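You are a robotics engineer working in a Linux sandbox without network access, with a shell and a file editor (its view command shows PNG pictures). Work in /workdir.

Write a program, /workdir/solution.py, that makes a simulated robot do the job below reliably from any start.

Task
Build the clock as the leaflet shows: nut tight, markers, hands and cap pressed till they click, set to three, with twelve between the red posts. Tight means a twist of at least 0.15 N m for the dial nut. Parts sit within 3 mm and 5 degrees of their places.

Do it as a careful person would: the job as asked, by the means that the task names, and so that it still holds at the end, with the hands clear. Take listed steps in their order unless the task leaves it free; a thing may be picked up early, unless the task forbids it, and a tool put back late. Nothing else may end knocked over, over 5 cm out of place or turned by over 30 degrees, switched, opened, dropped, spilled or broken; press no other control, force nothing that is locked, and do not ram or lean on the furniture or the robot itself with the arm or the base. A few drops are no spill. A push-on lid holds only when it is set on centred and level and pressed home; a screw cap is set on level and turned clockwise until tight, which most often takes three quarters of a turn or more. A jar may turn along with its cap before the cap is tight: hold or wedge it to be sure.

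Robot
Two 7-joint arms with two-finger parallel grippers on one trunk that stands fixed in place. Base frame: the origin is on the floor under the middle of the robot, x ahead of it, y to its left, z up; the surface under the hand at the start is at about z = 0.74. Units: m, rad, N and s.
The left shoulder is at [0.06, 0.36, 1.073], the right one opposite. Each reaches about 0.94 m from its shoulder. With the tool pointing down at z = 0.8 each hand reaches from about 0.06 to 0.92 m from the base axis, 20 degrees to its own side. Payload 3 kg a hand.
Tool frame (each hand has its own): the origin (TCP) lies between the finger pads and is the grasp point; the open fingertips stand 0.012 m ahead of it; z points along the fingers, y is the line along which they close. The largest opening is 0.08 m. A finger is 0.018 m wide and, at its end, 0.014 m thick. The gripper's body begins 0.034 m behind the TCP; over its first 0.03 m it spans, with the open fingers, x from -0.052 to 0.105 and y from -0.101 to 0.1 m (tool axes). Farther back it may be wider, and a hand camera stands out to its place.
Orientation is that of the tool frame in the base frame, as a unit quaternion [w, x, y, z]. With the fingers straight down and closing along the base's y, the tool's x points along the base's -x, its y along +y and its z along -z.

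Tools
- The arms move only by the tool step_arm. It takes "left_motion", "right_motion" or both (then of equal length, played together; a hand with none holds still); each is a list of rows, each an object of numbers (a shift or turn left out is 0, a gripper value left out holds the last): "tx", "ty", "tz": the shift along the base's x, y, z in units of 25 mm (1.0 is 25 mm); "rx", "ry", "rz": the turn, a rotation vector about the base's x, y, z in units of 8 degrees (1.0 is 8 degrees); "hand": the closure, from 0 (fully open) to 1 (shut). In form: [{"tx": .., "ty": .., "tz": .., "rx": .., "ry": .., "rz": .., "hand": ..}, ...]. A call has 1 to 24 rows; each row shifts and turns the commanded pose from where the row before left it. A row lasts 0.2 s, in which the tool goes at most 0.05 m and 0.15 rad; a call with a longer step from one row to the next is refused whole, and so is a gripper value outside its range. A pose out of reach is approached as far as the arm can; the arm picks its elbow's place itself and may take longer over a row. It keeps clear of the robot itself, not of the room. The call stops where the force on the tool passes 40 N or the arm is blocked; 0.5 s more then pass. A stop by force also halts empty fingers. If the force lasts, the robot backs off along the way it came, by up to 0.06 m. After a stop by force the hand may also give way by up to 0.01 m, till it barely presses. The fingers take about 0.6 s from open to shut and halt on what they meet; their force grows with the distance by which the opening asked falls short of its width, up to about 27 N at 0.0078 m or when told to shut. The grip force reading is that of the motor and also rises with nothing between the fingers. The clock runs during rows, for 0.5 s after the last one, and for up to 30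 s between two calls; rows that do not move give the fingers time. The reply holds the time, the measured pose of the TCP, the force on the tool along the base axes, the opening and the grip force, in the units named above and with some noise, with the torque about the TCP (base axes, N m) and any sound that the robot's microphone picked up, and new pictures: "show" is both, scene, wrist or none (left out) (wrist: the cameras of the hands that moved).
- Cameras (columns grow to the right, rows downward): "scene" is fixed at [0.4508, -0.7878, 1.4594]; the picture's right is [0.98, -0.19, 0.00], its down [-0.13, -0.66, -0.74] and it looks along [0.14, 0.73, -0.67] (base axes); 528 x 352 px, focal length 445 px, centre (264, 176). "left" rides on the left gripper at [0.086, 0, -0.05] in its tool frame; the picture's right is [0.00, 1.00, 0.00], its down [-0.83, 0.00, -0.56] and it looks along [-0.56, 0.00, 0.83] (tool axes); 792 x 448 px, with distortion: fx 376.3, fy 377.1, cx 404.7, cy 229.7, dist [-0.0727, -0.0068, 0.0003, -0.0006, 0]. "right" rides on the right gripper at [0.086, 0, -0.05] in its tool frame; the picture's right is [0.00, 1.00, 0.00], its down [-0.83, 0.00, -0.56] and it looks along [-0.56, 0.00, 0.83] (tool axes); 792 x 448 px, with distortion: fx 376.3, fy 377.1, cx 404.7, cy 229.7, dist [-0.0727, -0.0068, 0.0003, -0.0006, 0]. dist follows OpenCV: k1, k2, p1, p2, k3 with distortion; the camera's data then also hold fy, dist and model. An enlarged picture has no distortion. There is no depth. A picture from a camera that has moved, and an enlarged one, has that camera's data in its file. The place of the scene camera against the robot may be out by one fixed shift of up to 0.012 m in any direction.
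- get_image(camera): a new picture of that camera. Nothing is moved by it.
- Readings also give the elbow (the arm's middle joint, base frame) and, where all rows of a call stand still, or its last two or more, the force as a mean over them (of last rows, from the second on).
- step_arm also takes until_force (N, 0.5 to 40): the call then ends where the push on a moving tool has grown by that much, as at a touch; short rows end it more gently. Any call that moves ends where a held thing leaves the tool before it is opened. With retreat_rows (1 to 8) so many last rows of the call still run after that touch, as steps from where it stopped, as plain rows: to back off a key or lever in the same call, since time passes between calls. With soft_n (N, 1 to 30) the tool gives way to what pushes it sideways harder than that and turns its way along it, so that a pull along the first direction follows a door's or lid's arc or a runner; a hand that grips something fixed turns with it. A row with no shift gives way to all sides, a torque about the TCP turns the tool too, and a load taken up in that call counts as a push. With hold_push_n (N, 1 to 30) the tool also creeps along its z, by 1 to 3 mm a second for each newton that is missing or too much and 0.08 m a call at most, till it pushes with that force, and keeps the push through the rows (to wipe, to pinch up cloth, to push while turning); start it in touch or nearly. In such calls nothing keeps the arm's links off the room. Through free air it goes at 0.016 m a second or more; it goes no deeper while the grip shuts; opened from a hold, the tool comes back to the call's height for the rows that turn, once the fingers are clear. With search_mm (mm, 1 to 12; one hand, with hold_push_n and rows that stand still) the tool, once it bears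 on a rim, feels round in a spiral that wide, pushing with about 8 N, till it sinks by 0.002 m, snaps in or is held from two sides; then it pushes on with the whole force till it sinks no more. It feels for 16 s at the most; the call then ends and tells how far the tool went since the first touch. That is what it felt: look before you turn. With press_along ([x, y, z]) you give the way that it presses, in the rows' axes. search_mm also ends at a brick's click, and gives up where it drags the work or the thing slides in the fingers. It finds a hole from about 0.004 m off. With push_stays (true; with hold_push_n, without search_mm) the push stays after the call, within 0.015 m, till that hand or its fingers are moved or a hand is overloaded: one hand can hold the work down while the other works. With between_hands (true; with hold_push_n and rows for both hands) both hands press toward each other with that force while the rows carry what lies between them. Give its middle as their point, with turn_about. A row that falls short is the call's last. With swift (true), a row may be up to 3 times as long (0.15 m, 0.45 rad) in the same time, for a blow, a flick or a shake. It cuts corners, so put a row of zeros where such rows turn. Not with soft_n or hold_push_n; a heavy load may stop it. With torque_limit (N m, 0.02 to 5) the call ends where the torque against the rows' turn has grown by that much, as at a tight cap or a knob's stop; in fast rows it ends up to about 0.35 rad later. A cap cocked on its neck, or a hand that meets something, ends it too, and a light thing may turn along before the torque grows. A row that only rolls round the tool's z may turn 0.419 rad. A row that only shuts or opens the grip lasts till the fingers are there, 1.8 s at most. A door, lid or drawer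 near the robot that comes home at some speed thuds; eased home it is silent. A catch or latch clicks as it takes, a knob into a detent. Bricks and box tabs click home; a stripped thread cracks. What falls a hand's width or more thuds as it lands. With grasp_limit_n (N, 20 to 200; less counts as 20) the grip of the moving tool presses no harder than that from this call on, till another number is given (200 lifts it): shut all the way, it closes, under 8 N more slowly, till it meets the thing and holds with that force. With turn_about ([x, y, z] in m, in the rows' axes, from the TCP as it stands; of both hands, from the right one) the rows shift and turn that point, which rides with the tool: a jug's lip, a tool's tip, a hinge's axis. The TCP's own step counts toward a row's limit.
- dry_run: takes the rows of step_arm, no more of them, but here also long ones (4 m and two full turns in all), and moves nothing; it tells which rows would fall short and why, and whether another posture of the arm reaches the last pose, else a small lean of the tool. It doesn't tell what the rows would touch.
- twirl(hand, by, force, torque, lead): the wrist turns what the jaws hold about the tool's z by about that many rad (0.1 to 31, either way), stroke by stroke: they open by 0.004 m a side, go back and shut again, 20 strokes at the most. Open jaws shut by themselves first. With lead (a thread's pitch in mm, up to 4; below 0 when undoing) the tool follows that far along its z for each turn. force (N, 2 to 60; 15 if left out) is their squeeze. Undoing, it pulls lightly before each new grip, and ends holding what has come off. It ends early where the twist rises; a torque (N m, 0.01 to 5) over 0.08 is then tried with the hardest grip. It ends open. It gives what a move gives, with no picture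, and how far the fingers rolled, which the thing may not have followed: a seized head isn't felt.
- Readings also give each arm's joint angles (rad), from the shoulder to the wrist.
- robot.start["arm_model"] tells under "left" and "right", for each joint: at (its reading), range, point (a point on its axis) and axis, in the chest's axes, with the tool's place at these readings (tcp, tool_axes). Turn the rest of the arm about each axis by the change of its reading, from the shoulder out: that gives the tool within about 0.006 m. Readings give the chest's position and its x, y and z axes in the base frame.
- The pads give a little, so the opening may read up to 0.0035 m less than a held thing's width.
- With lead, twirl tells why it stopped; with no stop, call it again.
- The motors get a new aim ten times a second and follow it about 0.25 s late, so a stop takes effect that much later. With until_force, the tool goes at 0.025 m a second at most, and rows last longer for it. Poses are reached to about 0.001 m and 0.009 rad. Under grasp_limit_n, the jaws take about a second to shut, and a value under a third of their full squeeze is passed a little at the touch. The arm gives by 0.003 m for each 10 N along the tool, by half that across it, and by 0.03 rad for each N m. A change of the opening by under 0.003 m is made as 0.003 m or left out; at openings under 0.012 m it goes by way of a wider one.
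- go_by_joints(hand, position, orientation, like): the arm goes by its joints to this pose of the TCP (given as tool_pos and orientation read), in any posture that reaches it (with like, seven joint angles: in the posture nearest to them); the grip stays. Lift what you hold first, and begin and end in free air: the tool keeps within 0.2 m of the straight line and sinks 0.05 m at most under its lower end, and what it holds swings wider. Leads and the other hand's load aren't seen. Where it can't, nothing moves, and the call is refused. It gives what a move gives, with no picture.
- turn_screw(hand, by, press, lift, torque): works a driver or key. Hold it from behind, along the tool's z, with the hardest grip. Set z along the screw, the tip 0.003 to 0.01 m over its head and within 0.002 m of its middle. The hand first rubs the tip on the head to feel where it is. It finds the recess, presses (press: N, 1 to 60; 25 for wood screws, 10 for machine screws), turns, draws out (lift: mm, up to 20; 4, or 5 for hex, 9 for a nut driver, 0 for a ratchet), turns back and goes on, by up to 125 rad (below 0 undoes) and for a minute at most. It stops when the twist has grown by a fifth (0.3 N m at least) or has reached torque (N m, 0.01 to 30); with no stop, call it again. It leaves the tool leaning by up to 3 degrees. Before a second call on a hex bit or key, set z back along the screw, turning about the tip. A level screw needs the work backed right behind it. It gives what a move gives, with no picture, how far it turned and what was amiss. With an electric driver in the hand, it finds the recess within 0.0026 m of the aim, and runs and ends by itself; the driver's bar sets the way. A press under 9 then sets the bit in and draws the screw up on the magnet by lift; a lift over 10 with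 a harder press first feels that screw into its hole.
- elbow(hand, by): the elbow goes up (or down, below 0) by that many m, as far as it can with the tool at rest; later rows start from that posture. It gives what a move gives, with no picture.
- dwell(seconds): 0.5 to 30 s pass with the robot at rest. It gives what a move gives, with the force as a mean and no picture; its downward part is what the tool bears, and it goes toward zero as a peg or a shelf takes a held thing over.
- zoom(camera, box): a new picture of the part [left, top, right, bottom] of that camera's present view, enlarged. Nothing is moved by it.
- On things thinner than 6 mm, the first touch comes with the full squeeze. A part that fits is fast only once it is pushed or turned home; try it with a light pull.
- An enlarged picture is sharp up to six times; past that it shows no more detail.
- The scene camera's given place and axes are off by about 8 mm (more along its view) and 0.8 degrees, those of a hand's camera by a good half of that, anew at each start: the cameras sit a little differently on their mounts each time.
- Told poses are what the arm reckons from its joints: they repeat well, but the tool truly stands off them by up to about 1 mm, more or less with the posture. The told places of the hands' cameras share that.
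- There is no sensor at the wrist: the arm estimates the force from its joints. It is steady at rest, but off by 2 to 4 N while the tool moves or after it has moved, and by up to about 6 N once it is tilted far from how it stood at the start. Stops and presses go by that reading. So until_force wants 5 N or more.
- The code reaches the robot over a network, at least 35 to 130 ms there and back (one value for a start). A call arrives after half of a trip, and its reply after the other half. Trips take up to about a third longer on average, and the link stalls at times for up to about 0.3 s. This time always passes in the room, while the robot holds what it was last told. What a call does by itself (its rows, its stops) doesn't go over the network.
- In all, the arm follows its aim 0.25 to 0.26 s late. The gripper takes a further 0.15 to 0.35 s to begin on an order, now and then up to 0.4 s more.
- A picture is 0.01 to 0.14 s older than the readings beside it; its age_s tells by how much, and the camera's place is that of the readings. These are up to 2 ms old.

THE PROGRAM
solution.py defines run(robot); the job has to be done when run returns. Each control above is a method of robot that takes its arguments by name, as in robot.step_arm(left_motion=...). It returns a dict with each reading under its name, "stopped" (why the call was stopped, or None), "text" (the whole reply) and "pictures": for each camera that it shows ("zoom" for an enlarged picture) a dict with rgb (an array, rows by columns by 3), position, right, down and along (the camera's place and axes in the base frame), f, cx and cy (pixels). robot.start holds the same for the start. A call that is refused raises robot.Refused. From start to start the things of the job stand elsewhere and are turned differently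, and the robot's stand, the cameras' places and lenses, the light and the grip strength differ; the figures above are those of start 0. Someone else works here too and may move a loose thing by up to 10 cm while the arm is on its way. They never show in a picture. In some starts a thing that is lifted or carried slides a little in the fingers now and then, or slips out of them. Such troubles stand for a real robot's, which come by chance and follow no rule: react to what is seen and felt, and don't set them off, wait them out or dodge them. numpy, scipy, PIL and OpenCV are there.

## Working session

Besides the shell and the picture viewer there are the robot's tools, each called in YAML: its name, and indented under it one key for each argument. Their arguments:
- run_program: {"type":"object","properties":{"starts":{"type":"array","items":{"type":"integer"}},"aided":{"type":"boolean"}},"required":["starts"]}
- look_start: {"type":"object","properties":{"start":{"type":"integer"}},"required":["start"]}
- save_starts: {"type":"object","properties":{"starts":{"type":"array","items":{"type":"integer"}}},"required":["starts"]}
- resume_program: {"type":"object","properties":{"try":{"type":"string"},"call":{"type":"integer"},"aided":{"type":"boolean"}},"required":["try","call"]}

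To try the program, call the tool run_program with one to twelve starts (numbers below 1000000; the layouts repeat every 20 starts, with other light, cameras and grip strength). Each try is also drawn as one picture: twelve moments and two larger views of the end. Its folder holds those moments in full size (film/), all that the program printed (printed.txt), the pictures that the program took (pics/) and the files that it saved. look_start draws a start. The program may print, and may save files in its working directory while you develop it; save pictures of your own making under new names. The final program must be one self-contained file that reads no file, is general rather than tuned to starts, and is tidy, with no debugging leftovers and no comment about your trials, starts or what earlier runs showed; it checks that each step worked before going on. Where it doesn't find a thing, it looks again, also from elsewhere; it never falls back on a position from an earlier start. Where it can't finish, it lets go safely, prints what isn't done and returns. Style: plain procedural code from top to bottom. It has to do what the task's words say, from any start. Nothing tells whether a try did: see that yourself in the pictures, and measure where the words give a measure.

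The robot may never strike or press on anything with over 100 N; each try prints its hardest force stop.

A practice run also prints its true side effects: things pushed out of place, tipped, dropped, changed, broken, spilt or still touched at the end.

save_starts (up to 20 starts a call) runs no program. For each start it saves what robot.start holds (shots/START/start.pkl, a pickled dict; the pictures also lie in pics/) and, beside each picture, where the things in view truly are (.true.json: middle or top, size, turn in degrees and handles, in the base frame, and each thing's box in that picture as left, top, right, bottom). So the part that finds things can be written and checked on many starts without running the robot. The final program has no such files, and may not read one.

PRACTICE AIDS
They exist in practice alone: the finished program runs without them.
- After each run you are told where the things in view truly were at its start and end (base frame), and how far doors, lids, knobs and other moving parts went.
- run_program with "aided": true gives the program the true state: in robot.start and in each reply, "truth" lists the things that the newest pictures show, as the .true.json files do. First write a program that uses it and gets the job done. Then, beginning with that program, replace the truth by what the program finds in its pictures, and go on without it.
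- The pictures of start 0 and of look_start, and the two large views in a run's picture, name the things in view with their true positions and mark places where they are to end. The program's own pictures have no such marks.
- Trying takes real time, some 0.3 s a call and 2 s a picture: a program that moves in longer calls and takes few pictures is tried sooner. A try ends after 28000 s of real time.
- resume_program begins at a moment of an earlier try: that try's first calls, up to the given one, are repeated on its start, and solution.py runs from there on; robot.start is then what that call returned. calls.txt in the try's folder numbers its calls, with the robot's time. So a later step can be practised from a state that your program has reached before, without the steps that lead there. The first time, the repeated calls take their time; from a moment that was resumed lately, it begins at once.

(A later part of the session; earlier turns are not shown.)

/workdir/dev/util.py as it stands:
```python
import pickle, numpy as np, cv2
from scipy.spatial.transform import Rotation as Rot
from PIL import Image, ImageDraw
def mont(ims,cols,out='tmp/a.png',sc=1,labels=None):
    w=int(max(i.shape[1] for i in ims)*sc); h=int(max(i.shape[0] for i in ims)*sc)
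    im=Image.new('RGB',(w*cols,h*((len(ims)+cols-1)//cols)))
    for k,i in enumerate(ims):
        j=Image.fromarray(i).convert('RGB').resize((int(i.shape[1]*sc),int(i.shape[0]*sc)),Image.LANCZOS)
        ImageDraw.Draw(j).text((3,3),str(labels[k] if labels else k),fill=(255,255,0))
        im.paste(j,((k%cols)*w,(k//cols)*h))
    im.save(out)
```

```bash
cd /workdir; ls -la . dev; wc -l dev/*.py
```

```text
.:
total 52
drwxr-xr-x  8 agent agent  4096 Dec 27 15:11 .
drwxr-xr-x 22 root  root   4096 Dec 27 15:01 ..
drwxr-xr-x  2 agent agent  4096 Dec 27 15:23 dev
drwxr-xr-x  2 agent agent  4096 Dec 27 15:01 pics
drwxr-xr-x 13 agent agent  4096 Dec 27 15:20 runs
drwxr-xr-x 22 agent agent  4096 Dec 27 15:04 shots
-rw-r--r--  1 agent agent 13124 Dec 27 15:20 solution.py
drwxr-xr-x  3 agent agent  4096 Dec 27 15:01 start0
drwxr-xr-x  2 agent agent  4096 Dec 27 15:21 tmp

dev:
total 100
drwxr-xr-x 2 agent agent  4096 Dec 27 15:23 .
drwxr-xr-x 8 agent agent  4096 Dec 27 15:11 ..
-rw-r--r-- 1 agent agent  1214 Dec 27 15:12 ba.py
-rw-r--r-- 1 agent agent  1818 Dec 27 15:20 collect.py
-rw-r--r-- 1 agent agent  1021 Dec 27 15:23 data.py
-rw-r--r-- 1 agent agent  3532 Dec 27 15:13 geo.py
-rw-r--r-- 1 agent agent  1863 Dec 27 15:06 lib0.py
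-rw-r--r-- 1 agent agent   573 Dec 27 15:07 mont.py
-rw-r--r-- 1 agent agent 13235 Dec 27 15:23 p1_base.py
-rw-r--r-- 1 agent agent 12798 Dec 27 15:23 p2_vision.py
-rw-r--r-- 1 agent agent  7273 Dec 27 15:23 p3_find.py
-rw-r--r-- 1 agent agent   735 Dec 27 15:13 t1.py
-rw-r--r-- 1 agent agent   607 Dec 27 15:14 t2.py
-rw-r--r-- 1 agent agent  2456 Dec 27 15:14 t3.py
-rw-r--r-- 1 agent agent  2153 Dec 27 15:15 t4.py
-rw-r--r-- 1 agent agent   356 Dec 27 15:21 t5.py
-rw-r--r-- 1 agent agent  1655 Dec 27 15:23 t6.py
-rw-r--r-- 1 agent agent   600 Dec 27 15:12 util.py
   26 dev/ba.py
   29 dev/collect.py
   24 dev/data.py
   68 dev/geo.py
   41 dev/lib0.py
   12 dev/mont.py
  339 dev/p1_base.py
  250 dev/p2_vision.py
  142 dev/p3_find.py
   16 dev/t1.py
   12 dev/t2.py
   36 dev/t3.py
   30 dev/t4.py
    8 dev/t5.py
   24 dev/t6.py
   11 dev/util.py
 1068 total
```

```bash
cd /workdir; cat dev/p1_base.py
```

```text
"""Builds the poured clock: movement, rubber washer, panel, brass washer, nut, markers, hands, cap."""
from functools import partial
from types import SimpleNamespace

import cv2
import numpy as np
from scipy.ndimage import gaussian_filter1d, maximum_filter
from scipy.optimize import least_squares
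from scipy.spatial.transform import Rotation

MM = 0.001
DEG = np.pi / 180
UP = np.array([0.0, 0.0, 1.0])
HANDS = ("left", "right")

# The robot. A tool pose is (x, y, z, yaw, lean about x, lean about y); yaw 0 has the camera toward the robot.
SIDE = {"left": 1, "right": -1}
TOOL_DOWN = np.diag([-1.0, 1.0, -1.0])
FULL_OPENING = 80 * MM
FINGERTIP = 12 * MM
TABLE_Z = 0.74

# The kit. Heights are above the table unless a name says otherwise.
BOARD = 9 * MM
CASE_HALF, CASE_HEIGHT = 27.5 * MM, 16 * MM
SHAFT = ((3.9 * MM, 36.5 * MM), (2.4 * MM, 46 * MM), (1.45 * MM, 60 * MM))  # radius, top above the case's foot
HANGER = (46.5 * MM, 8.5 * MM, 2 * MM)  # reach from the shaft, half width, height above the case's foot
POCKET_FLOOR, POCKET_TOP, SEAT, GUIDE_TOP = 34.5 * MM, 39.6 * MM, 54 * MM, 63.5 * MM
POST = (74.2 * MM, 101 * MM)
PANEL_HALF, PANEL_THICKNESS, PANEL_ON_BLOCK = 90 * MM, 6 * MM, 55 * MM
HOLE_CIRCLE = 73 * MM
HOLE_RADIUS = {"large marker": 3.85 * MM, "small marker": 2.62 * MM, "shaft": 4.5 * MM}


def round_part(radius, height, top, tint, bore=0.0, bevel=0.0, pin=0.0, blade=()):
    """Sizes in millimetres; top is the height of its top where it is laid out."""
    return SimpleNamespace(radius=radius * MM, height=height * MM, top=top * MM, tint=tint, bore=bore * MM,
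                           bevel=bevel * MM, pin=pin * MM, blade=np.array(blade) * MM)


PARTS = {
    "rubber washer": round_part(13, 4, 20, "grey", bore=4.4),
    "brass washer": round_part(11, 2, 18, "gold", bore=4.4),
    "dial nut": round_part(11, 9, 18, "grey", bore=4.3, bevel=0.7),
    "large marker": round_part(8, 9, 28, "gold", bevel=0.8, pin=5),
    "small marker": round_part(6, 9, 28, "black", bevel=0.8, pin=5),
    "hour hand": round_part(7, 8, 17, "gold", bore=2.6, blade=((12, 3.8), (33, 6.5), (46, 0.3))),
    "minute hand": round_part(7, 8, 17, "gold", bore=1.6, blade=((12, 3), (48, 4.5), (66, 0.3))),
    "cap": round_part(6, 9, 18, "red"),
}

W = SimpleNamespace()  # the robot and what is known so far


class Trouble(Exception):
    """A step did not go as planned."""


# ---------------------------------------------------------------- frames

def frame(position=(0, 0, 0), rotation=np.eye(3)):
    result = np.eye(4)
    result[:3, :3], result[:3, 3] = rotation, position
    return result


def turn(vector):
    return Rotation.from_rotvec(vector).as_matrix()


def turn_vector(rotation):
    return Rotation.from_matrix(rotation).as_rotvec()


def upright(position, yaw=0.0):
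    return frame(position, turn(yaw * UP))


def nudge(x):
    """The frame for three shifts and a rotation vector."""
    return frame(x[:3], turn(x[3:6]))


def place(pose, points):
    return np.asarray(points, float) @ pose[:3, :3].T + pose[:3, 3]


def inverse(pose):
    return np.linalg.inv(pose)


def heading(angle):
    return np.stack([np.cos(angle), np.sin(angle), np.zeros_like(angle)], -1)


def bearing(vector):
    return np.arctan2(vector[1], vector[0])


def wrap(angle, period=2 * np.pi):
    return (angle + period / 2) % period - period / 2


def unit(vectors):
    return vectors / np.linalg.norm(vectors, axis=-1, keepdims=True)


def apart(a, b):
    """Level distance between two points."""
    return float(np.hypot(a[0] - b[0], a[1] - b[1]))


def tool_frame(pose):
    return frame(pose[:3], turn([pose[4], pose[5], 0]) @ turn(pose[3] * UP) @ TOOL_DOWN)


def tool_pose(tool, near_yaw):
    """The inverse of tool_frame, with the yaw that lies nearest to near_yaw."""
    axis = np.cross(UP, -tool[:3, 2])
    lean = axis / np.sinc(np.arccos(np.clip(-tool[2, 2], -1, 1)) / np.pi)
    yaw = bearing((turn(-lean) @ tool[:3, :3] @ TOOL_DOWN)[:, 0])
    return np.r_[tool[:3, 3], near_yaw + wrap(yaw - near_yaw), lean[:2]]


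def pose_at(position, yaw=0.0, pitch=0.0):
    """A tool pose; a pitch above zero makes the camera look more steeply down."""
    return np.r_[position, yaw, pitch * heading(yaw + np.pi / 2)[:2]]


def raised(pose, by):
    return pose + np.r_[0, 0, by, 0, 0, 0]


# ---------------------------------------------------------------- moving

def note(reply):
    W.reply = reply
    W.heard += reply["text"].count("click")
    return reply


def reading(hand, name):
    return np.array(W.reply[f"{hand}_{name}"])


def tool_now(hand):
    w, x, y, z = reading(hand, "orientation")
    return frame(reading(hand, "tool_pos"), Rotation.from_quat([x, y, z, w]).as_matrix())


def pose_now(hand):
    return tool_pose(tool_now(hand), W.aim[hand][3])


def opening(hand):
    return float(reading(hand, "grip_width"))


def row(shift=np.zeros(3), spin=np.zeros(3)):
    values = np.r_[np.asarray(shift) / (25 * MM), np.asarray(spin) / (8 * DEG)]
    return dict(zip(("tx", "ty", "tz", "rx", "ry", "rz"), map(float, values)))


def play(paths, **options):
    """Runs the hands through lists of tool poses, one row each. Returns why it was stopped, or None."""
    count = len(next(iter(paths.values())))
    for first in range(0, count, 24):
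        motions = {}
        for hand, path in paths.items():
            tools = [tool_frame(pose) for pose in [W.aim[hand], *path[first:first + 24]]]
            motions[hand + "_motion"] = [row(b[:3, 3] - a[:3, 3], turn_vector(b[:3, :3] @ a[:3, :3].T))
                                         for a, b in zip(tools, tools[1:])]
        stopped = note(W.robot.step_arm(**motions, **options))["stopped"]
        for hand, path in paths.items():
            done = path[first:first + 24]
            W.aim[hand] = np.array(done[-1])
            if stopped:
                W.aim[hand] = min(done, key=lambda pose: np.linalg.norm(pose[:3] - reading(hand, "tool_pos")))
                W.aim[hand] = pose_now(hand)
        if stopped:
            return stopped
    return None


def lines(goals, speed):
    """Straight paths from the present aims to the goals, all with the same number of rows."""
    steps = 1
    for hand, goal in goals.items():
        change = goal - W.aim[hand]
        steps = max(steps, np.linalg.norm(change[:3]) / (0.2 * speed),
                    (abs(change[3]) + np.linalg.norm(change[4:])) / 0.14)
    return {hand: list(np.linspace(W.aim[hand], goal, int(np.ceil(steps)) + 1)[1:]) for hand, goal in goals.items()}


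def move_hands(goals, speed=0.2):
    """A move through free air. The arm lands up to half a millimetre off its aim, so the aim is averaged."""
    stopped = play(lines(goals, speed))
    if stopped:
        raise Trouble(f"a move was stopped: {stopped}")
    for hand, goal in goals.items():
        error = pose_now(hand) - goal
        if np.linalg.norm(error[:3]) > 6 * MM:
            W.aim[hand] = goal + error
            raise Trouble(f"the {hand} hand fell short of its goal")
        W.aim[hand] = goal + 0.3 * error


def move(hand, goal, speed=0.2):
    move_hands({hand: goal}, speed)


def set_jaws(hand, width, **options):
    closure = float(np.clip(1 - width / FULL_OPENING, 0, 1))
    note(W.robot.step_arm(**{hand + "_motion": [{"hand": closure}]}, **options))


def rest(seconds=0.5):
    note(W.robot.dwell(seconds=seconds))


def shoulder(hand):
    return np.array([0.06, 0.36 * SIDE[hand], 1.073])


def spare_reach(hand, pose):
    """How much farther the arm could stretch at this tool pose."""
    axis = tool_frame(pose)[:3, 2]
    offset = pose[:3] - 0.207 * axis - shoulder(hand)
    along = offset @ axis
    return 0.719 - np.hypot(along, np.linalg.norm(offset - along * axis) - 0.088)


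def spare_roll(hand, pose):
    """How far the last wrist joint stays from its stops at this tool pose."""
    roll = SIDE[hand] * (pose[3] - bearing(pose[:3] - shoulder(hand)))
    return min(119 * DEG - roll, roll + 209 * DEG)


# ---------------------------------------------------------------- cameras

def told_camera(picture):
    axes = np.array([picture["right"], picture["down"], picture["along"]]).T
    return frame(picture["position"], Rotation.from_matrix(axes).as_matrix())


def project(view, points):
    seen = (np.asarray(points) - view.camera[:3, 3]) @ view.camera[:3, :3]
    return seen[..., :2] / np.maximum(seen[..., 2:], 1e-3) * view.f + view.centre


def on_level(view, pixels, z):
    """Where the rays through these pixels meet the height z."""
    slopes = (np.asarray(pixels) - view.centre) / view.f
    rays = np.concatenate([slopes, np.ones_like(slopes[..., :1])], -1) @ view.camera[:3, :3].T
    return view.camera[:3, 3] + rays * (z - view.camera[2, 3]) / rays[..., 2:]


def hide(view, corners):
    """Marks the part of a view that a convex body with these corners covers."""
    hull = cv2.convexHull(np.clip(project(view, corners), -2e4, 2e4).astype(np.int32))
    cv2.fillConvexPoly(view.clear, hull, 0)


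def make_view(hand, picture, rgb, f, centre, clear):
    """A picture with its calibrated camera, the tool's frame at that moment and the fingers masked."""
    told = told_camera(picture)
    tool = told @ inverse(W.told_mount[hand])
    W.offset[hand] = tool[:3, 3] - reading(hand, "tool_pos")
    view = SimpleNamespace(hand=hand, shade=np.log(rgb.astype(np.float32) + 16), clear=clear, fields={},
                           f=f, centre=np.array(centre), tool=tool, camera=tool @ W.mount[hand])
    half, margin = opening(hand) / 2, W.mount_doubt[hand]
    for side in (-1, 1):
        for sections in (((0.012, 0, 0.014), (-0.006, 0, 0.014)), ((-0.006, 0.005, 0.014), (-0.03, 0.013, 0.03))):
            hide(view, place(tool, [(x * (0.0095 + margin), side * (half + y), z + margin) for x in (-1, 1)
                                    for z, inner, outer in sections for y in (inner - margin, outer + margin)]))
    return view


def enlarge(hand, box):
    return W.robot.zoom(camera=hand, box=[float(edge) for edge in box])["pictures"]["zoom"]


def close_view(hand, points, margin):
    """An enlarged picture that holds these points with a margin around them."""
    lens = W.lens[hand]
    seen = place(inverse(tool_now(hand) @ W.mount[hand]), np.atleast_2d(points))
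    slopes = seen[:, :2] / seen[:, 2:]
    square = (slopes ** 2).sum(1, keepdims=True).clip(0, 2)
    pixels = slopes * (1 + lens.k1 * square + lens.k2 * square ** 2) * lens.f + lens.centre
    spread = margin * lens.f / seen[:, 2:] * np.sqrt(1 + square)
    low, high = (pixels - spread).min(0), (pixels + spread).max(0)
    size = lens.size * np.clip(((high - low) / lens.size).max(), 1 / 6, 1)
    corner = np.clip((low + high - size) / 2, 0, lens.size - size)
    picture = enlarge(hand, np.r_[corner, corner + size])
    rgb = picture["rgb"]
    centre = (picture["cx"] - 0.5, picture["cy"] - 0.5)
    return make_view(hand, picture, rgb, picture["f"], centre, np.ones(rgb.shape[:2], np.uint8))


def wide_view(hand):
    """The camera's whole field at twice its resolution, blended from four enlarged pictures."""
    lens = W.lens[hand]
    f, size, centre = 2 * lens.f, tuple(int(n) for n in 2.1 * lens.size), 2.1 * lens.centre
    total, weights = np.zeros((size[1], size[0], 3), np.float32), np.zeros(size[::-1], np.float32)
    for corner in np.array([(0, 0), (0.46, 0), (0, 0.46), (0.46, 0.46)]):
        picture = enlarge(hand, np.r_[corner * lens.size, (corner + 0.54) * lens.size])
        scale = f / picture["f"]
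        warp = np.c_[scale * np.eye(2), centre - scale * np.array([picture["cx"] - 0.5, picture["cy"] - 0.5])]
        inside = np.pad(np.ones(np.array(picture["rgb"].shape[:2]) - 4, np.uint8), 2)
        weight = cv2.warpAffine(cv2.distanceTransform(inside, cv2.DIST_L1, 3), warp, size)
        tile = cv2.warpAffine(picture["rgb"], warp, size).astype(np.float32)
        shared = (weight > 1) & (weights > 1)
        if shared.any():
            tile *= (total[shared] / weights[shared, None]).sum(0) / tile[shared].sum(0)
        total += tile * weight[..., None]
        weights += weight
    rgb = total / np.maximum(weights, 1e-6)[..., None]
    return make_view(hand, picture, rgb, f, centre, (weights > 1).astype(np.uint8))


def viewpoint(hand, target, distance, yaw=0.0, pitch=0.0):
    """The tool pose that has the target in the middle of the hand's picture."""
    pose = pose_at(np.zeros(3), yaw, pitch)
    pose[:3] = target - place(tool_frame(pose) @ W.mount[hand], [0, 0, distance])
    return pose


def begin(robot):
    W.robot, W.heard = robot, 0
    note(robot.start)
    W.aim, W.lens, W.told_mount, W.mount, W.mount_doubt, W.offset = {}, {}, {}, {}, {}, {}
    for hand in HANDS:
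        picture = robot.start["pictures"][hand]
        W.aim[hand] = tool_pose(tool_now(hand), 0.0)
        W.lens[hand] = SimpleNamespace(f=picture["f"], centre=np.array([picture["cx"], picture["cy"]]),
                                       k1=picture["dist"][0], k2=picture["dist"][1],
                                       size=np.array(picture["rgb"].shape[1::-1], float))
        W.told_mount[hand] = inverse(tool_now(hand)) @ told_camera(picture)
        W.mount[hand], W.mount_doubt[hand] = W.told_mount[hand], 8 * MM
```

```bash
cd /workdir; cat dev/p2_vision.py dev/p3_find.py
```

```text
# ---------------------------------------------------------------- outlines
# An outline is a function of the eye's place in a thing's frame. It gives rows of points on the
# thing's visible edges, each followed by the edge's direction.

def ring(radius, z, count=48, centre=(0, 0)):
    angles = (np.arange(count) + 0.5) * 2 * np.pi / count
    return np.c_[radius * heading(angles) + [centre[0], centre[1], z], heading(angles + np.pi / 2)]


def segment(a, b, count=8):
    a, b = np.array(a, float), np.array(b, float)
    return np.c_[np.linspace(a, b, count + 2)[1:-1], np.tile(unit(b - a), (count, 1))]


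def carried(pose, edges):
    return np.c_[place(pose, edges[:, :3]), edges[:, 3:] @ pose[:3, :3].T]


def facing(edges, eye):
    """Which points of an anticlockwise level edge have their outer side toward the eye."""
    return (np.cross(edges[:, 3:], UP) * (eye - edges[:, :3])).sum(1) > 0


def flanks(radius, low, high, eye, count=6):
    """The two straight edges of an upright cylinder."""
    distance = np.hypot(eye[0], eye[1])
    if distance < 2 * radius or distance * (high - low) < 1.2 * MM * np.linalg.norm(eye):
        return np.zeros((0, 6))
    feet = radius * heading(bearing(eye) + np.array([-1, 1]) * np.arccos(radius / distance))
    return np.vstack([segment(foot + low * UP, foot + high * UP, count) for foot in feet])


def round_outline(part, eye):
    """A disc, ring, marker, cap or hub with the middle of its top at the origin."""
    top, foot = ring(part.radius - part.bevel, 0), ring(part.radius, -part.height)
    rim = ring(part.radius - 0.2 * part.bevel, -0.4 * part.bevel)
    edges = [flanks(part.radius, -part.height, -part.bevel, eye), foot[facing(foot, eye)], rim[~facing(rim, eye)]]
    if part.bore:
        edges += [ring(part.bore, 0, 32), top[facing(top, eye)]]
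    for a, b in zip(part.blade, part.blade[1:]):
        for side in (-1, 1):
            z = 0.8 * MM - part.height
            edges.append(segment((a[0], side * a[1], z), (b[0], side * b[1], z), 12))
    return np.vstack(edges)


def box_silhouette(half, low, high, eye, count=10):
    """The level edges of a square box that stand against the background."""
    edges = []
    for angle in np.arange(4) * np.pi / 2:
        z = low if eye @ heading(angle) > half else high
        edges.append(carried(upright((0, 0, 0), angle), segment((half, -0.9 * half, z), (half, 0.9 * half, z), count)))
    return np.vstack(edges)


def shaft_outline(eye, above=0.0):
    """The movement's bush, tube and spindle above a height, with the origin in the middle of the case's foot."""
    edges, low = [], max(above, CASE_HEIGHT)
    for radius, high in SHAFT:
        if high > low + 2 * MM:
            rim = ring(radius, high, 16)
            edges += [flanks(radius, low + 0.5 * MM, high - MM, eye, 10)]
            edges += [rim[facing(rim, eye) != (high == SHAFT[-1][1])]]
            low = high
    return np.vstack(edges)


def movement_outline(eye):
    edges = [box_silhouette(CASE_HALF - 0.2 * MM, 0.6 * MM, CASE_HEIGHT - 0.6 * MM, eye, 14), shaft_outline(eye)]
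    reach, half, z = HANGER
    if eye[0] > -0.6 * eye[2]:
        edges += [segment((reach, -half, z), (reach, half, z))]
        edges += [segment((reach - 10 * MM, y, z), (reach, y, z), 5) for y in (-half, half)]
    return np.vstack(edges)


def hole_places():
    """The twelve marker holes in the panel's frame; those at multiples of three are the large ones."""
    return HOLE_CIRCLE * heading(np.arange(12) * np.pi / 6)


def panel_outline(eye):
    edges = [ring(HOLE_RADIUS["large marker" if hour % 3 == 0 else "small marker"], 0, 12, centre)
             for hour, centre in enumerate(hole_places())]
    edges.append(ring(HOLE_RADIUS["shaft"], 0, 12))
    edges.append(box_silhouette(PANEL_HALF, -PANEL_THICKNESS, 0, eye, 20))
    return np.vstack(edges)


def cradle_outline(eye):
    """The tops of the posts' guides and of the pocket's walls; the red posts stand toward +x."""
    edges = []
    for angle in np.arange(4) * np.pi / 2:
        side = []
        for y in (-1, 1):
            side += [segment((x, y * POST[0], GUIDE_TOP), (x, y * 91 * MM, GUIDE_TOP), 6) for x in (93.8 * MM, POST[1])]
            side += [segment((x, y * 12 * MM, POCKET_TOP), (x, y * 28 * MM, POCKET_TOP), 5) for x in (30.4 * MM, 36 * MM)]
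            side += [segment((POST[0], y * POST[0], SEAT), (POST[0], y * 88 * MM, SEAT), 4)]
        edges.append(carried(upright((0, 0, 0), angle), np.vstack(side)))
    return np.vstack(edges)


# ---------------------------------------------------------------- matching outlines to pictures

def lookup(image, pixels, outside=0):
    """An image's values at these pixels, without interpolation."""
    x, y = np.rint(pixels[..., 0]).astype(int), np.rint(pixels[..., 1]).astype(int)
    inside = (x >= 0) & (y >= 0) & (x < image.shape[1]) & (y < image.shape[0])
    values = image[y.clip(0, image.shape[0] - 1), x.clip(0, image.shape[1] - 1)]
    return np.where(inside.reshape(inside.shape + (1,) * (image.ndim - 2)), values, outside)


def edge_field(shade, clear):
    """At each pixel a complex number: its size tells how surely there is an edge, its angle twice the normal's."""
    smooth = cv2.GaussianBlur(shade, (0, 0), 0.8)
    gx, gy = (cv2.Sobel(smooth, -1, *order) / 8 for order in ((1, 0), (0, 1)))
    field = ((gx * gx - gy * gy).sum(2) + 2j * (gx * gy).sum(2)) / ((gx * gx + gy * gy).sum(2) + 0.004)
    return field * cv2.erode(clear, np.ones((5, 5), np.uint8))


def pixels_per_metre(view, point):
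    return view.f / max((point - view.camera[:3, 3]) @ view.camera[:3, 2], 0.02)


def traced(view, outline, pose):
    """An outline's points in the room, their pixels and the edge's normals in the picture."""
    edges = carried(pose, outline(place(inverse(pose), view.camera[:3, 3])))
    pixels = project(view, edges[:, :3])
    along = project(view, edges[:, :3] + 0.1 * MM * edges[:, 3:]) - pixels
    return edges[:, :3], pixels, unit(along[:, ::-1] * [1, -1] + 1e-12)


def search(views, outline, poses, span, step, axes=np.eye(3)[:2]):
    """Tries each pose on a grid of shifts along two axes. Returns the best pose and its score, at most 1."""
    ticks = np.arange(-span, span + step / 2, step)
    grid = np.stack(np.meshgrid(ticks, ticks), -1).reshape(-1, 2)
    best, best_score = poses[0], -1.0
    for pose in poses:
        scores, seen, count = np.zeros(len(grid)), np.zeros(len(grid)), 0
        for view in views:
            shrink = max(1, int(0.8 * step * pixels_per_metre(view, pose[:3, 3]) + 0.5))
            if shrink not in view.fields:
                height, width = np.array(view.clear.shape) // shrink
                shade = view.shade[:height * shrink, :width * shrink].reshape(height, shrink, width, shrink, 3)
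                clear = view.clear[shrink // 2::shrink, shrink // 2::shrink][:height, :width]
                view.fields[shrink] = edge_field(shade.mean((1, 3)), np.ascontiguousarray(clear))
            points, pixels, normals = traced(view, outline, pose)
            rates = np.stack([(project(view, points + MM * axis) - pixels) / MM for axis in axes])
            moved = (pixels + np.tensordot(grid, rates, 1) + 0.5) / shrink - 0.5
            field = lookup(view.fields[shrink], moved)
            scores += (field * (normals[:, 0] - 1j * normals[:, 1]) ** 2).real.sum(1)
            seen += (field != 0).sum(1)
            count += len(points)
        scores /= np.maximum(seen, 0.5 * count)
        if scores.max() > best_score:
            best, best_score = frame(grid[scores.argmax()] @ axes) @ pose, scores.max()
    return best, best_score


def nearby_edges(view, pixels, normals, reach):
    """For each pixel: how far along its normal the best edge lies, how sure it is, and whether it is in view."""
    blur = max(0.7, reach / 6)
    step = blur / 2
    offsets = np.arange(-np.ceil(reach / step) - 6, np.ceil(reach / step) + 7) * step
    across = pixels[:, None] + offsets[:, None] * normals[:, None]
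    profile = 0
    for sideways in np.array([-2, -1, 0, 1, 2]) * max(1, blur / 2):
        spots = (across + sideways * normals[:, None, ::-1] * [1, -1]).astype(np.float32)
        profile += cv2.remap(view.shade, spots[..., 0], spots[..., 1], cv2.INTER_LINEAR, None, cv2.BORDER_REPLICATE) / 5
    slope = np.linalg.norm(gaussian_filter1d(profile, 2, axis=1, order=1, mode="nearest"), axis=2) * 6
    before, at, after = slope[:, 4:-6], slope[:, 5:-5], slope[:, 6:-4]
    sure = at ** 2 / (at ** 2 + 0.15 ** 2) * ((at >= before) & (at > after))
    rows, best = np.arange(len(pixels)), (sure * np.sqrt(at) * np.exp(-(offsets[5:-5] / reach) ** 2)).argmax(1)
    before, at, after = before[rows, best], at[rows, best], after[rows, best]
    found = offsets[5:-5][best] + step * np.clip(0.5 * (after - before) / (2 * at - before - after + 1e-9), -1, 1)
    return found, sure[rows, best], lookup(view.clear, across[:, 4:-4]).all(1)


def fit(views, outline, pose, doubt, reach=MM, axes=np.eye(3)):
    """Fits an outline to the pictures' edges. doubt tells how far the pose may be off in each of three shifts
    along, and three turns about, the given axes. Returns the pose and the share of the outline that was seen."""
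    doubt, x = np.array(doubt, float), np.zeros(6)
    fitted = pose
    for narrowing in (1, 1, 0.5, 0.5, 0.3, 0.3):
        rows, misses, sures, count = [], [], [], 0
        for view in views:
            scale = pixels_per_metre(view, fitted[:3, 3])
            window = max(2.0, narrowing * reach * scale)
            points, pixels, normals = traced(view, outline, fitted)
            found, sure, seen = nearby_edges(view, pixels, normals, window)
            shifts = [*axes.T, *(np.cross(axis, points - fitted[:3, 3]) for axis in axes.T)]
            rates = np.stack([((project(view, points + 1e-4 * shift) - pixels) * normals).sum(1) / 1e-4
                              for shift in shifts], 1)
            tolerance = max(0.7, window / 4)
            rows.append(rates[seen] * doubt / tolerance)
            misses.append(found[seen] / tolerance)
            sures.append(sure[seen])
            count += len(points)
        rows, misses, sures = np.vstack(rows), np.concatenate(misses), np.concatenate(sures)
        change = np.zeros(6)
        for _ in range(6):
            weights = 0.3 * sures / (1 + (misses - rows @ change) ** 2) ** 2
            change = np.linalg.solve(rows.T * weights @ rows + np.eye(6), rows.T * weights @ misses - x)
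        x += change
        shift, spin = (x * doubt).reshape(2, 3) @ axes.T
        fitted = frame(pose[:3, 3] + shift, turn(spin) @ pose[:3, :3])
    matched = (sures > 0.3) & (np.abs(misses - rows @ change) < 1.8)
    return fitted, matched.sum() / max(len(matched), 0.5 * count)


def colour(view, points):
    """The median colour at these points: brightness, red over green and green over blue, as logarithms."""
    pixels = project(view, points)
    shades = lookup(view.shade, pixels)[lookup(view.clear, pixels) > 0]
    if len(shades) == 0:
        return np.full(3, np.nan)
    return np.median(np.c_[shades.mean(1), shades[:, 0] - shades[:, 1], shades[:, 1] - shades[:, 2]], 0)


def plan_view(view, z, step):
    """The picture as seen from above if all lay at the height z: the points, their shades and which are seen."""
    x, y = np.meshgrid(np.arange(0.2, 0.95, step), np.arange(-0.75, 0.6, step), indexing="ij")
    points = np.stack([x, y, np.full_like(x, z)], -1)
    pixels = project(view, points).astype(np.float32)
    clear = lookup(view.clear, pixels).astype(np.uint8)
    rows, columns = (np.flatnonzero(clear.any(axis)) for axis in (1, 0))
    window = np.s_[rows[0]:rows[-1] + 1, columns[0]:columns[-1] + 1]
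    shade = cv2.remap(view.shade, pixels[window][..., 0], pixels[window][..., 1], cv2.INTER_LINEAR)
    return points[window], shade, np.ascontiguousarray(clear[window])


def peaks(points, scores, least, spacing):
    """The points at a score map's local maxima above a least score, best first."""
    found = (scores == maximum_filter(scores, spacing)) & (scores > least)
    return points[found][np.argsort(-scores[found])]


def circles(view, z, radius, least=0.3):
    """The middles of level circles of this radius at the height z."""
    step = 0.7 * MM
    points, shade, clear = plan_view(view, z, step)
    field = edge_field(shade, clear)
    ticks = np.arange(-int(radius / step) - 3, int(radius / step) + 4)
    spots = ticks[None] + 1j * ticks[:, None]
    weights = np.exp(-0.5 * (np.abs(spots) - radius / step) ** 2 / 0.6)
    kernel = weights * np.exp(2j * np.angle(spots)) / weights.sum()
    scores = sum(cv2.filter2D(np.float32(part(field)), -1, np.float32(part(kernel))) for part in (np.real, np.imag))
    return peaks(points, scores, least, 11)


# ---------------------------------------------------------------- finding things

LEVEL = (3 * MM, 3 * MM, 0, 0, 0, 0)
LEVEL_TURNED = (3 * MM, 3 * MM, 0, 0, 0, 5 * DEG)
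FREE = (3 * MM, 3 * MM, 3 * MM, 5 * DEG, 5 * DEG, 5 * DEG)


def turned(pose, angles):
    return [pose @ upright((0, 0, 0), angle) for angle in angles]


def has_tint(tint, own, around):
    """Whether a colour is of the named kind, given the colour of the surroundings."""
    darker, red, yellow = around[0] - own[0], own[1], own[2]
    return {"red": red > 0.55,
            "gold": yellow > 0.3 and yellow > around[2] + 0.1 and red < 0.5 or darker < -0.25,
            "grey": abs(red) < 0.17 and yellow < 0.2,
            "black": darker > 0.3 and abs(red) < 0.2 and yellow < 0.25}[tint]


def tint_fits(view, name, pose):
    part = PARTS[name]
    face = np.vstack([ring(part.bore + share * (part.radius - part.bore), 0, 16) for share in (0.3, 0.5, 0.7)])
    around = ring(part.radius + 10 * MM, -part.height, 24)
    return has_tint(part.tint, *(colour(view, place(pose, edges[:, :3])) for edges in (face, around)))


def find_parts(view, name, z=None):
    """The poses of all upright parts of this kind that a picture shows, best first."""
    part, found = PARTS[name], []
    outline = partial(round_outline, part)
    z = W.table + part.top if z is None else z
    for centre in circles(view, z, part.radius - 0.4 * part.bevel)[:60]:
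        pose = upright(centre)
        if not tint_fits(view, name, pose):
            continue
        if len(part.blade):
            pose = search([view], outline, turned(pose, np.arange(0, 360, 2) * DEG), 0, 0.7 * MM)[0]
        pose, seen = fit([view], outline, pose, (MM, MM, 5 * MM, 0, 0, 3 * DEG * bool(len(part.blade))))
        if seen > 0.6 and all(apart(pose[:3, 3], other[:3, 3]) > part.radius for _, other in found):
            found.append((seen, pose))
    return [pose for _, pose in sorted(found, key=lambda item: -item[0])]


def find_panel(view, z):
    """The panel by its circle of holes, or None."""
    points, shade, clear = plan_view(view, z, MM)
    light = shade[..., 2]
    depth = cv2.morphologyEx(light, cv2.MORPH_BLACKHAT, np.ones((13, 13), np.uint8)) * clear
    holes = peaks(points, cv2.GaussianBlur(depth, (0, 0), 1.5), 0.5, 13)[:200]
    best, best_seen = None, 0.5
    for centre in holes:
        spokes = (holes - centre)[np.abs(np.linalg.norm(holes - centre, axis=1) - HOLE_CIRCLE) < 5 * MM]
        votes = np.exp(12j * bearing(spokes.T)).sum()
        if abs(votes) > 5:
            poses = turned(upright(centre, np.angle(votes) / 12), np.array([-30, 0, 30]) * DEG)
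            pose = search([view], panel_outline, poses, 3 * MM, 1.5 * MM)[0]
            pose, seen = fit([view], panel_outline, pose, (3 * MM, 3 * MM, 10 * MM, 0, 0, 3 * DEG), 4 * MM)
            if seen > best_seen:
                best, best_seen = pose, seen
    return best


def find_cradle(view):
    """The cradle by its red posts, with x toward the side between them, or None."""
    points, shade, clear = plan_view(view, W.table + 45 * MM, MM)
    red = np.float32((shade[..., 0] - shade[..., 1] > 0.6) & (shade[..., 1] - shade[..., 2] < 0.25)) * clear
    posts = peaks(points, cv2.GaussianBlur(red, (0, 0), 9), 0.45, 41)[:6]
    spacing, best, best_seen = POST[0] + POST[1], None, 0.45
    for a in posts:
        for b in posts:
            if abs(apart(a, b) - spacing) < 20 * MM:
                yaw = bearing(b - a) - np.pi / 2
                centre = np.r_[((a + b - spacing * heading(yaw)) / 2)[:2], W.table]
                poses = turned(upright(centre, yaw), np.arange(-5, 6) * DEG)
                pose = search([view], cradle_outline, poses, 14 * MM, MM)[0]
                pose, seen = fit([view], cradle_outline, pose, (2 * MM, 2 * MM, 2 * MM, 0, 0, 2 * DEG), 1.5 * MM)
                if seen > best_seen:
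                    best, best_seen = pose, seen
    return best


def leaning(pose, angles, count=12):
    """A pose and the same one tipped by each angle to all sides, about the middle of the movement's case."""
    middle = frame((0, 0, CASE_HEIGHT / 2))
    return [pose] + [pose @ middle @ frame(rotation=turn(angle * axis)) @ inverse(middle)
                     for angle in angles for axis in heading(np.arange(count) * 2 * np.pi / count)]


def find_movement(view):
    """The movement by its dark case around a brass shaft, with x toward the hanger, or None."""
    points, shade, clear = plan_view(view, W.table + 20 * MM, MM)
    light = shade.mean(2)
    bright = cv2.dilate(cv2.GaussianBlur(light, (0, 0), 5), np.ones((91, 91), np.uint8))
    dark = np.float32((light < bright - 0.55) & (np.abs(shade[..., 0] - shade[..., 2]) < 0.22)) * clear
    scores = cv2.GaussianBlur(dark, (0, 0), 14) - cv2.GaussianBlur(dark, (0, 0), 45)
    best, best_seen = None, 0.55
    for centre in peaks(points, scores, 0.22, 51)[:5]:
        pose = upright(np.r_[centre[:2], W.table + BOARD])
        pose = search([view], movement_outline, turned(pose, np.arange(0, 360, 5) * DEG), 12 * MM, 2 * MM)[0]
        pose = search([view], movement_outline, leaning(pose, np.arange(5, 30, 5) * DEG, 24), 4 * MM, MM)[0]
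        pose = search([view], movement_outline, turned(pose, np.arange(0, 360, 2) * DEG), 3 * MM, MM)[0]
        pose, seen = fit([view], movement_outline, pose, FREE, 3 * MM)
        if seen > best_seen:
            best, best_seen = pose, seen
    return best


# ---------------------------------------------------------------- calibrating the hand cameras

def solve_mount(views, outlines, marks):
    """The camera's true place on the hand, from upright round marks seen at several turns of the wrist."""
    def group(eye):
        return np.vstack([carried(frame(mark), outline(eye - mark)) for outline, mark in zip(outlines, marks)])

    hand = views[0].hand
    for span in (24 * MM, 2 * MM):
        sightings = []
        for view in views:
            shift = search([view], group, [frame()], span, span / 12)[0][:3, 3]
            for index, (outline, mark) in enumerate(zip(outlines, marks)):
                pose = search([view], outline, [frame(mark + shift)], 2 * MM + span / 8, 0.5 * MM)[0]
                pose, seen = fit([view], outline, pose, LEVEL)
                if seen > 0.6:
                    sightings.append((view, index, project(view, pose[:3, 3])))
        if len(sightings) < 0.5 * len(views) * len(marks):
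            raise Trouble(f"the {hand} camera saw too little to be calibrated")

        def misses(x):
            for view in views:
                view.camera = view.tool @ W.mount[hand] @ nudge(x)
            moved = marks + np.c_[x[7:].reshape(-1, 2), np.full(len(marks), x[6])]
            return np.r_[np.ravel([(project(view, moved[index]) - pixel) / pixels_per_metre(view, marks[index])
                                   for view, index, pixel in sightings]), 1e-3 * x] / MM

        result = least_squares(misses, np.zeros(7 + 2 * len(marks)), loss="soft_l1", f_scale=0.3, x_scale=MM)
        spread = 1.5 * np.median(np.abs(misses(result.x)[:2 * len(sightings)])) * MM
        marks = marks + np.c_[result.x[7:].reshape(-1, 2), np.full(len(marks), result.x[6])]
        W.mount[hand] = W.mount[hand] @ nudge(result.x)
    return marks, spread
```

```bash
cd /workdir; cat dev/data.py dev/t6.py dev/collect.py
```

```text
import sys,glob,pickle; sys.path.insert(0,'dev')
from util import mont
def load_main():
    src=''.join(open(f).read() for f in sorted(glob.glob('dev/p[0-9]*.py')))
    open('tmp/main.py','w').write(src)
    return src
load_main(); sys.path.insert(0,'tmp')
from main import *
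def load(s,run='007'):
    d=pickle.load(open(f'runs/{run}_start{s}/data.pkl','rb'))
    for t,v in d['views']:
        v.rgb=cv2.imdecode(v.rgb,1); v.clear=cv2.imdecode(v.clear,0); v.shade=np.log(v.rgb.astype(np.float32)+16)
    return d
STARTS=[1,3,4,10,14,18]
def rgb_of(v): return np.clip(np.exp(v.shade)-16,0,255).astype('u1')
def draw(v,items,im=None,r=1):
    im=rgb_of(v).copy() if im is None else im
    for outline,pose in items:
        pts,px,n=traced(v,outline,pose)
        for p in px:
            if np.abs(p).max()<5000: cv2.circle(im,(int(round(p[0]*16)),int(round(p[1]*16))),r*16,(0,255,255),-1,cv2.LINE_AA,4)
    return im
def ring_outline(r): return lambda eye: ring(r,0,24)
np.set_printoptions(suppress=True,linewidth=170)
from data import *
import time
res={}
for s in STARTS:
    d=load(s); W.mount=dict(d['mount']); W.table=TABLE_Z; t0=time.time()
    over={v.hand:v for t,v in d['views'] if t=='over'}
    P=find_panel(over['right'],W.table+PANEL_ON_BLOCK)
    ms=find_parts(over['left'],'small marker')
    print(s,'panel',None if P is None else np.round(P[:3,3],3),len(ms),round(time.time()-t0,1))
    for h in HANDS:
        vs=[v for t,v in d['views'] if t=='cal' and v.hand==h]
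        if h=='right':
            marks=place(P,np.r_[hole_places(),[[0,0,0]]]); outl=[ring_outline(r) for r in [HOLE_RADIUS['large marker' if i%3==0 else 'small marker'] for i in range(12)]+[4.5*MM]]
            marks[:,2]=W.table+PANEL_ON_BLOCK
        else:
            marks=np.array([m[:3,3] for m in ms]); outl=[partial(round_outline,PARTS['small marker'])]*len(ms); marks[:,2]=W.table+28*MM
        marks,sp=solve_mount(vs,outl,marks)
        e=inverse(d['mount'][h])@W.mount[h]
        if h=='right': err=marks[-1]-d['truth']['poured panel'][0]['centre']-[0,0,.003]; sc=np.linalg.norm(marks[:12]-marks[-1],axis=1).mean()
        else: err=np.mean([marks[np.linalg.norm(marks-t['centre'],axis=1).argmin()]-t['centre'] for t in d['truth']['small marker']],0)-[0,0,.007]; sc=np.linalg.norm(marks-marks.mean(0),axis=1).mean()
        off=np.array([v.offset for v in vs])
        print('  ',h,np.round(e[:3,3]*1000,1),np.round(turn_vector(e[:3,:3])*1000,1),'spread',round(sp*1000,2),'err',np.round(err*1000,2),'scale',round(sc*1000,2),'off',np.round(off.mean(0)*1000,1),np.round(off.std(0)*1000,2),round(time.time()-t0,1))
    res[s]=W.mount
pickle.dump(res,open('tmp/mounts.pkl','wb'))

import pickle
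def run(robot):
    begin(robot)
    truth={}
    for t in robot.start['truth']: truth.setdefault(t['name'],[]).append(t)
    out={'truth':truth,'views':[],'mount':W.told_mount,'log':[]}
    def keep(tag,v):
        v=SimpleNamespace(**vars(v)); del v.shade; v.rgb=cv2.imencode('.png',v.rgb)[1]; v.clear=cv2.imencode('.png',v.clear)[1]
        v.offset=W.offset[v.hand]; v.q=reading(v.hand,'joint angles'); v.elbow=reading(v.hand,'elbow'); v.read=tool_now(v.hand)
        out['views'].append((tag,v))
    try:
        move_hands({'right':pose_at((0.51,-0.3,1.08),0,22*DEG),'left':pose_at((0.53,0.17,1.02),0,22*DEG)})
        keep('over',wide_view('right')); keep('over',wide_view('left'))
        P=np.array(truth['poured panel'][0]['centre'])+[0,0,.003]
        M=np.mean([t['centre'] for t in truth['small marker']],0)
        for k,(yaw,pitch,d) in enumerate(((-70,12,.22),(0,-8,.27),(0,18,.2),(80,25,.2),(160,12,.22))):
            g={'right':viewpoint('right',P,d,yaw*DEG,pitch*DEG),'left':viewpoint('left',M,d-0.02,-(yaw+20)*DEG,pitch*DEG)}
            out['log'].append([(spare_reach(h,g[h]),spare_roll(h,g[h])) for h in g])
            move_hands(g); rest()
            keep('cal',close_view('right',P+0.073*heading(np.arange(12)*30*DEG),0.02)); keep('cal',close_view('left',M+0.09*heading(np.arange(12)*30*DEG),0.02))
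        C=np.array(truth['clock cradle'][0]['centre'])
        move_hands({'left':pose_at((0.45,0.3,1.0)),'right':viewpoint('right',C,0.3,0,15*DEG)}); rest()
        keep('cradle',wide_view('right'))
        V=np.array(truth['clock movement'][0]['centre'])
        for yaw in (-45,45):
            move('right',viewpoint('right',V,0.2,yaw*DEG,5*DEG)); rest(); keep('mov',close_view('right',V,0.06))
    except Trouble as e: print(e)
    pickle.dump(out,open('data.pkl','wb'))
```

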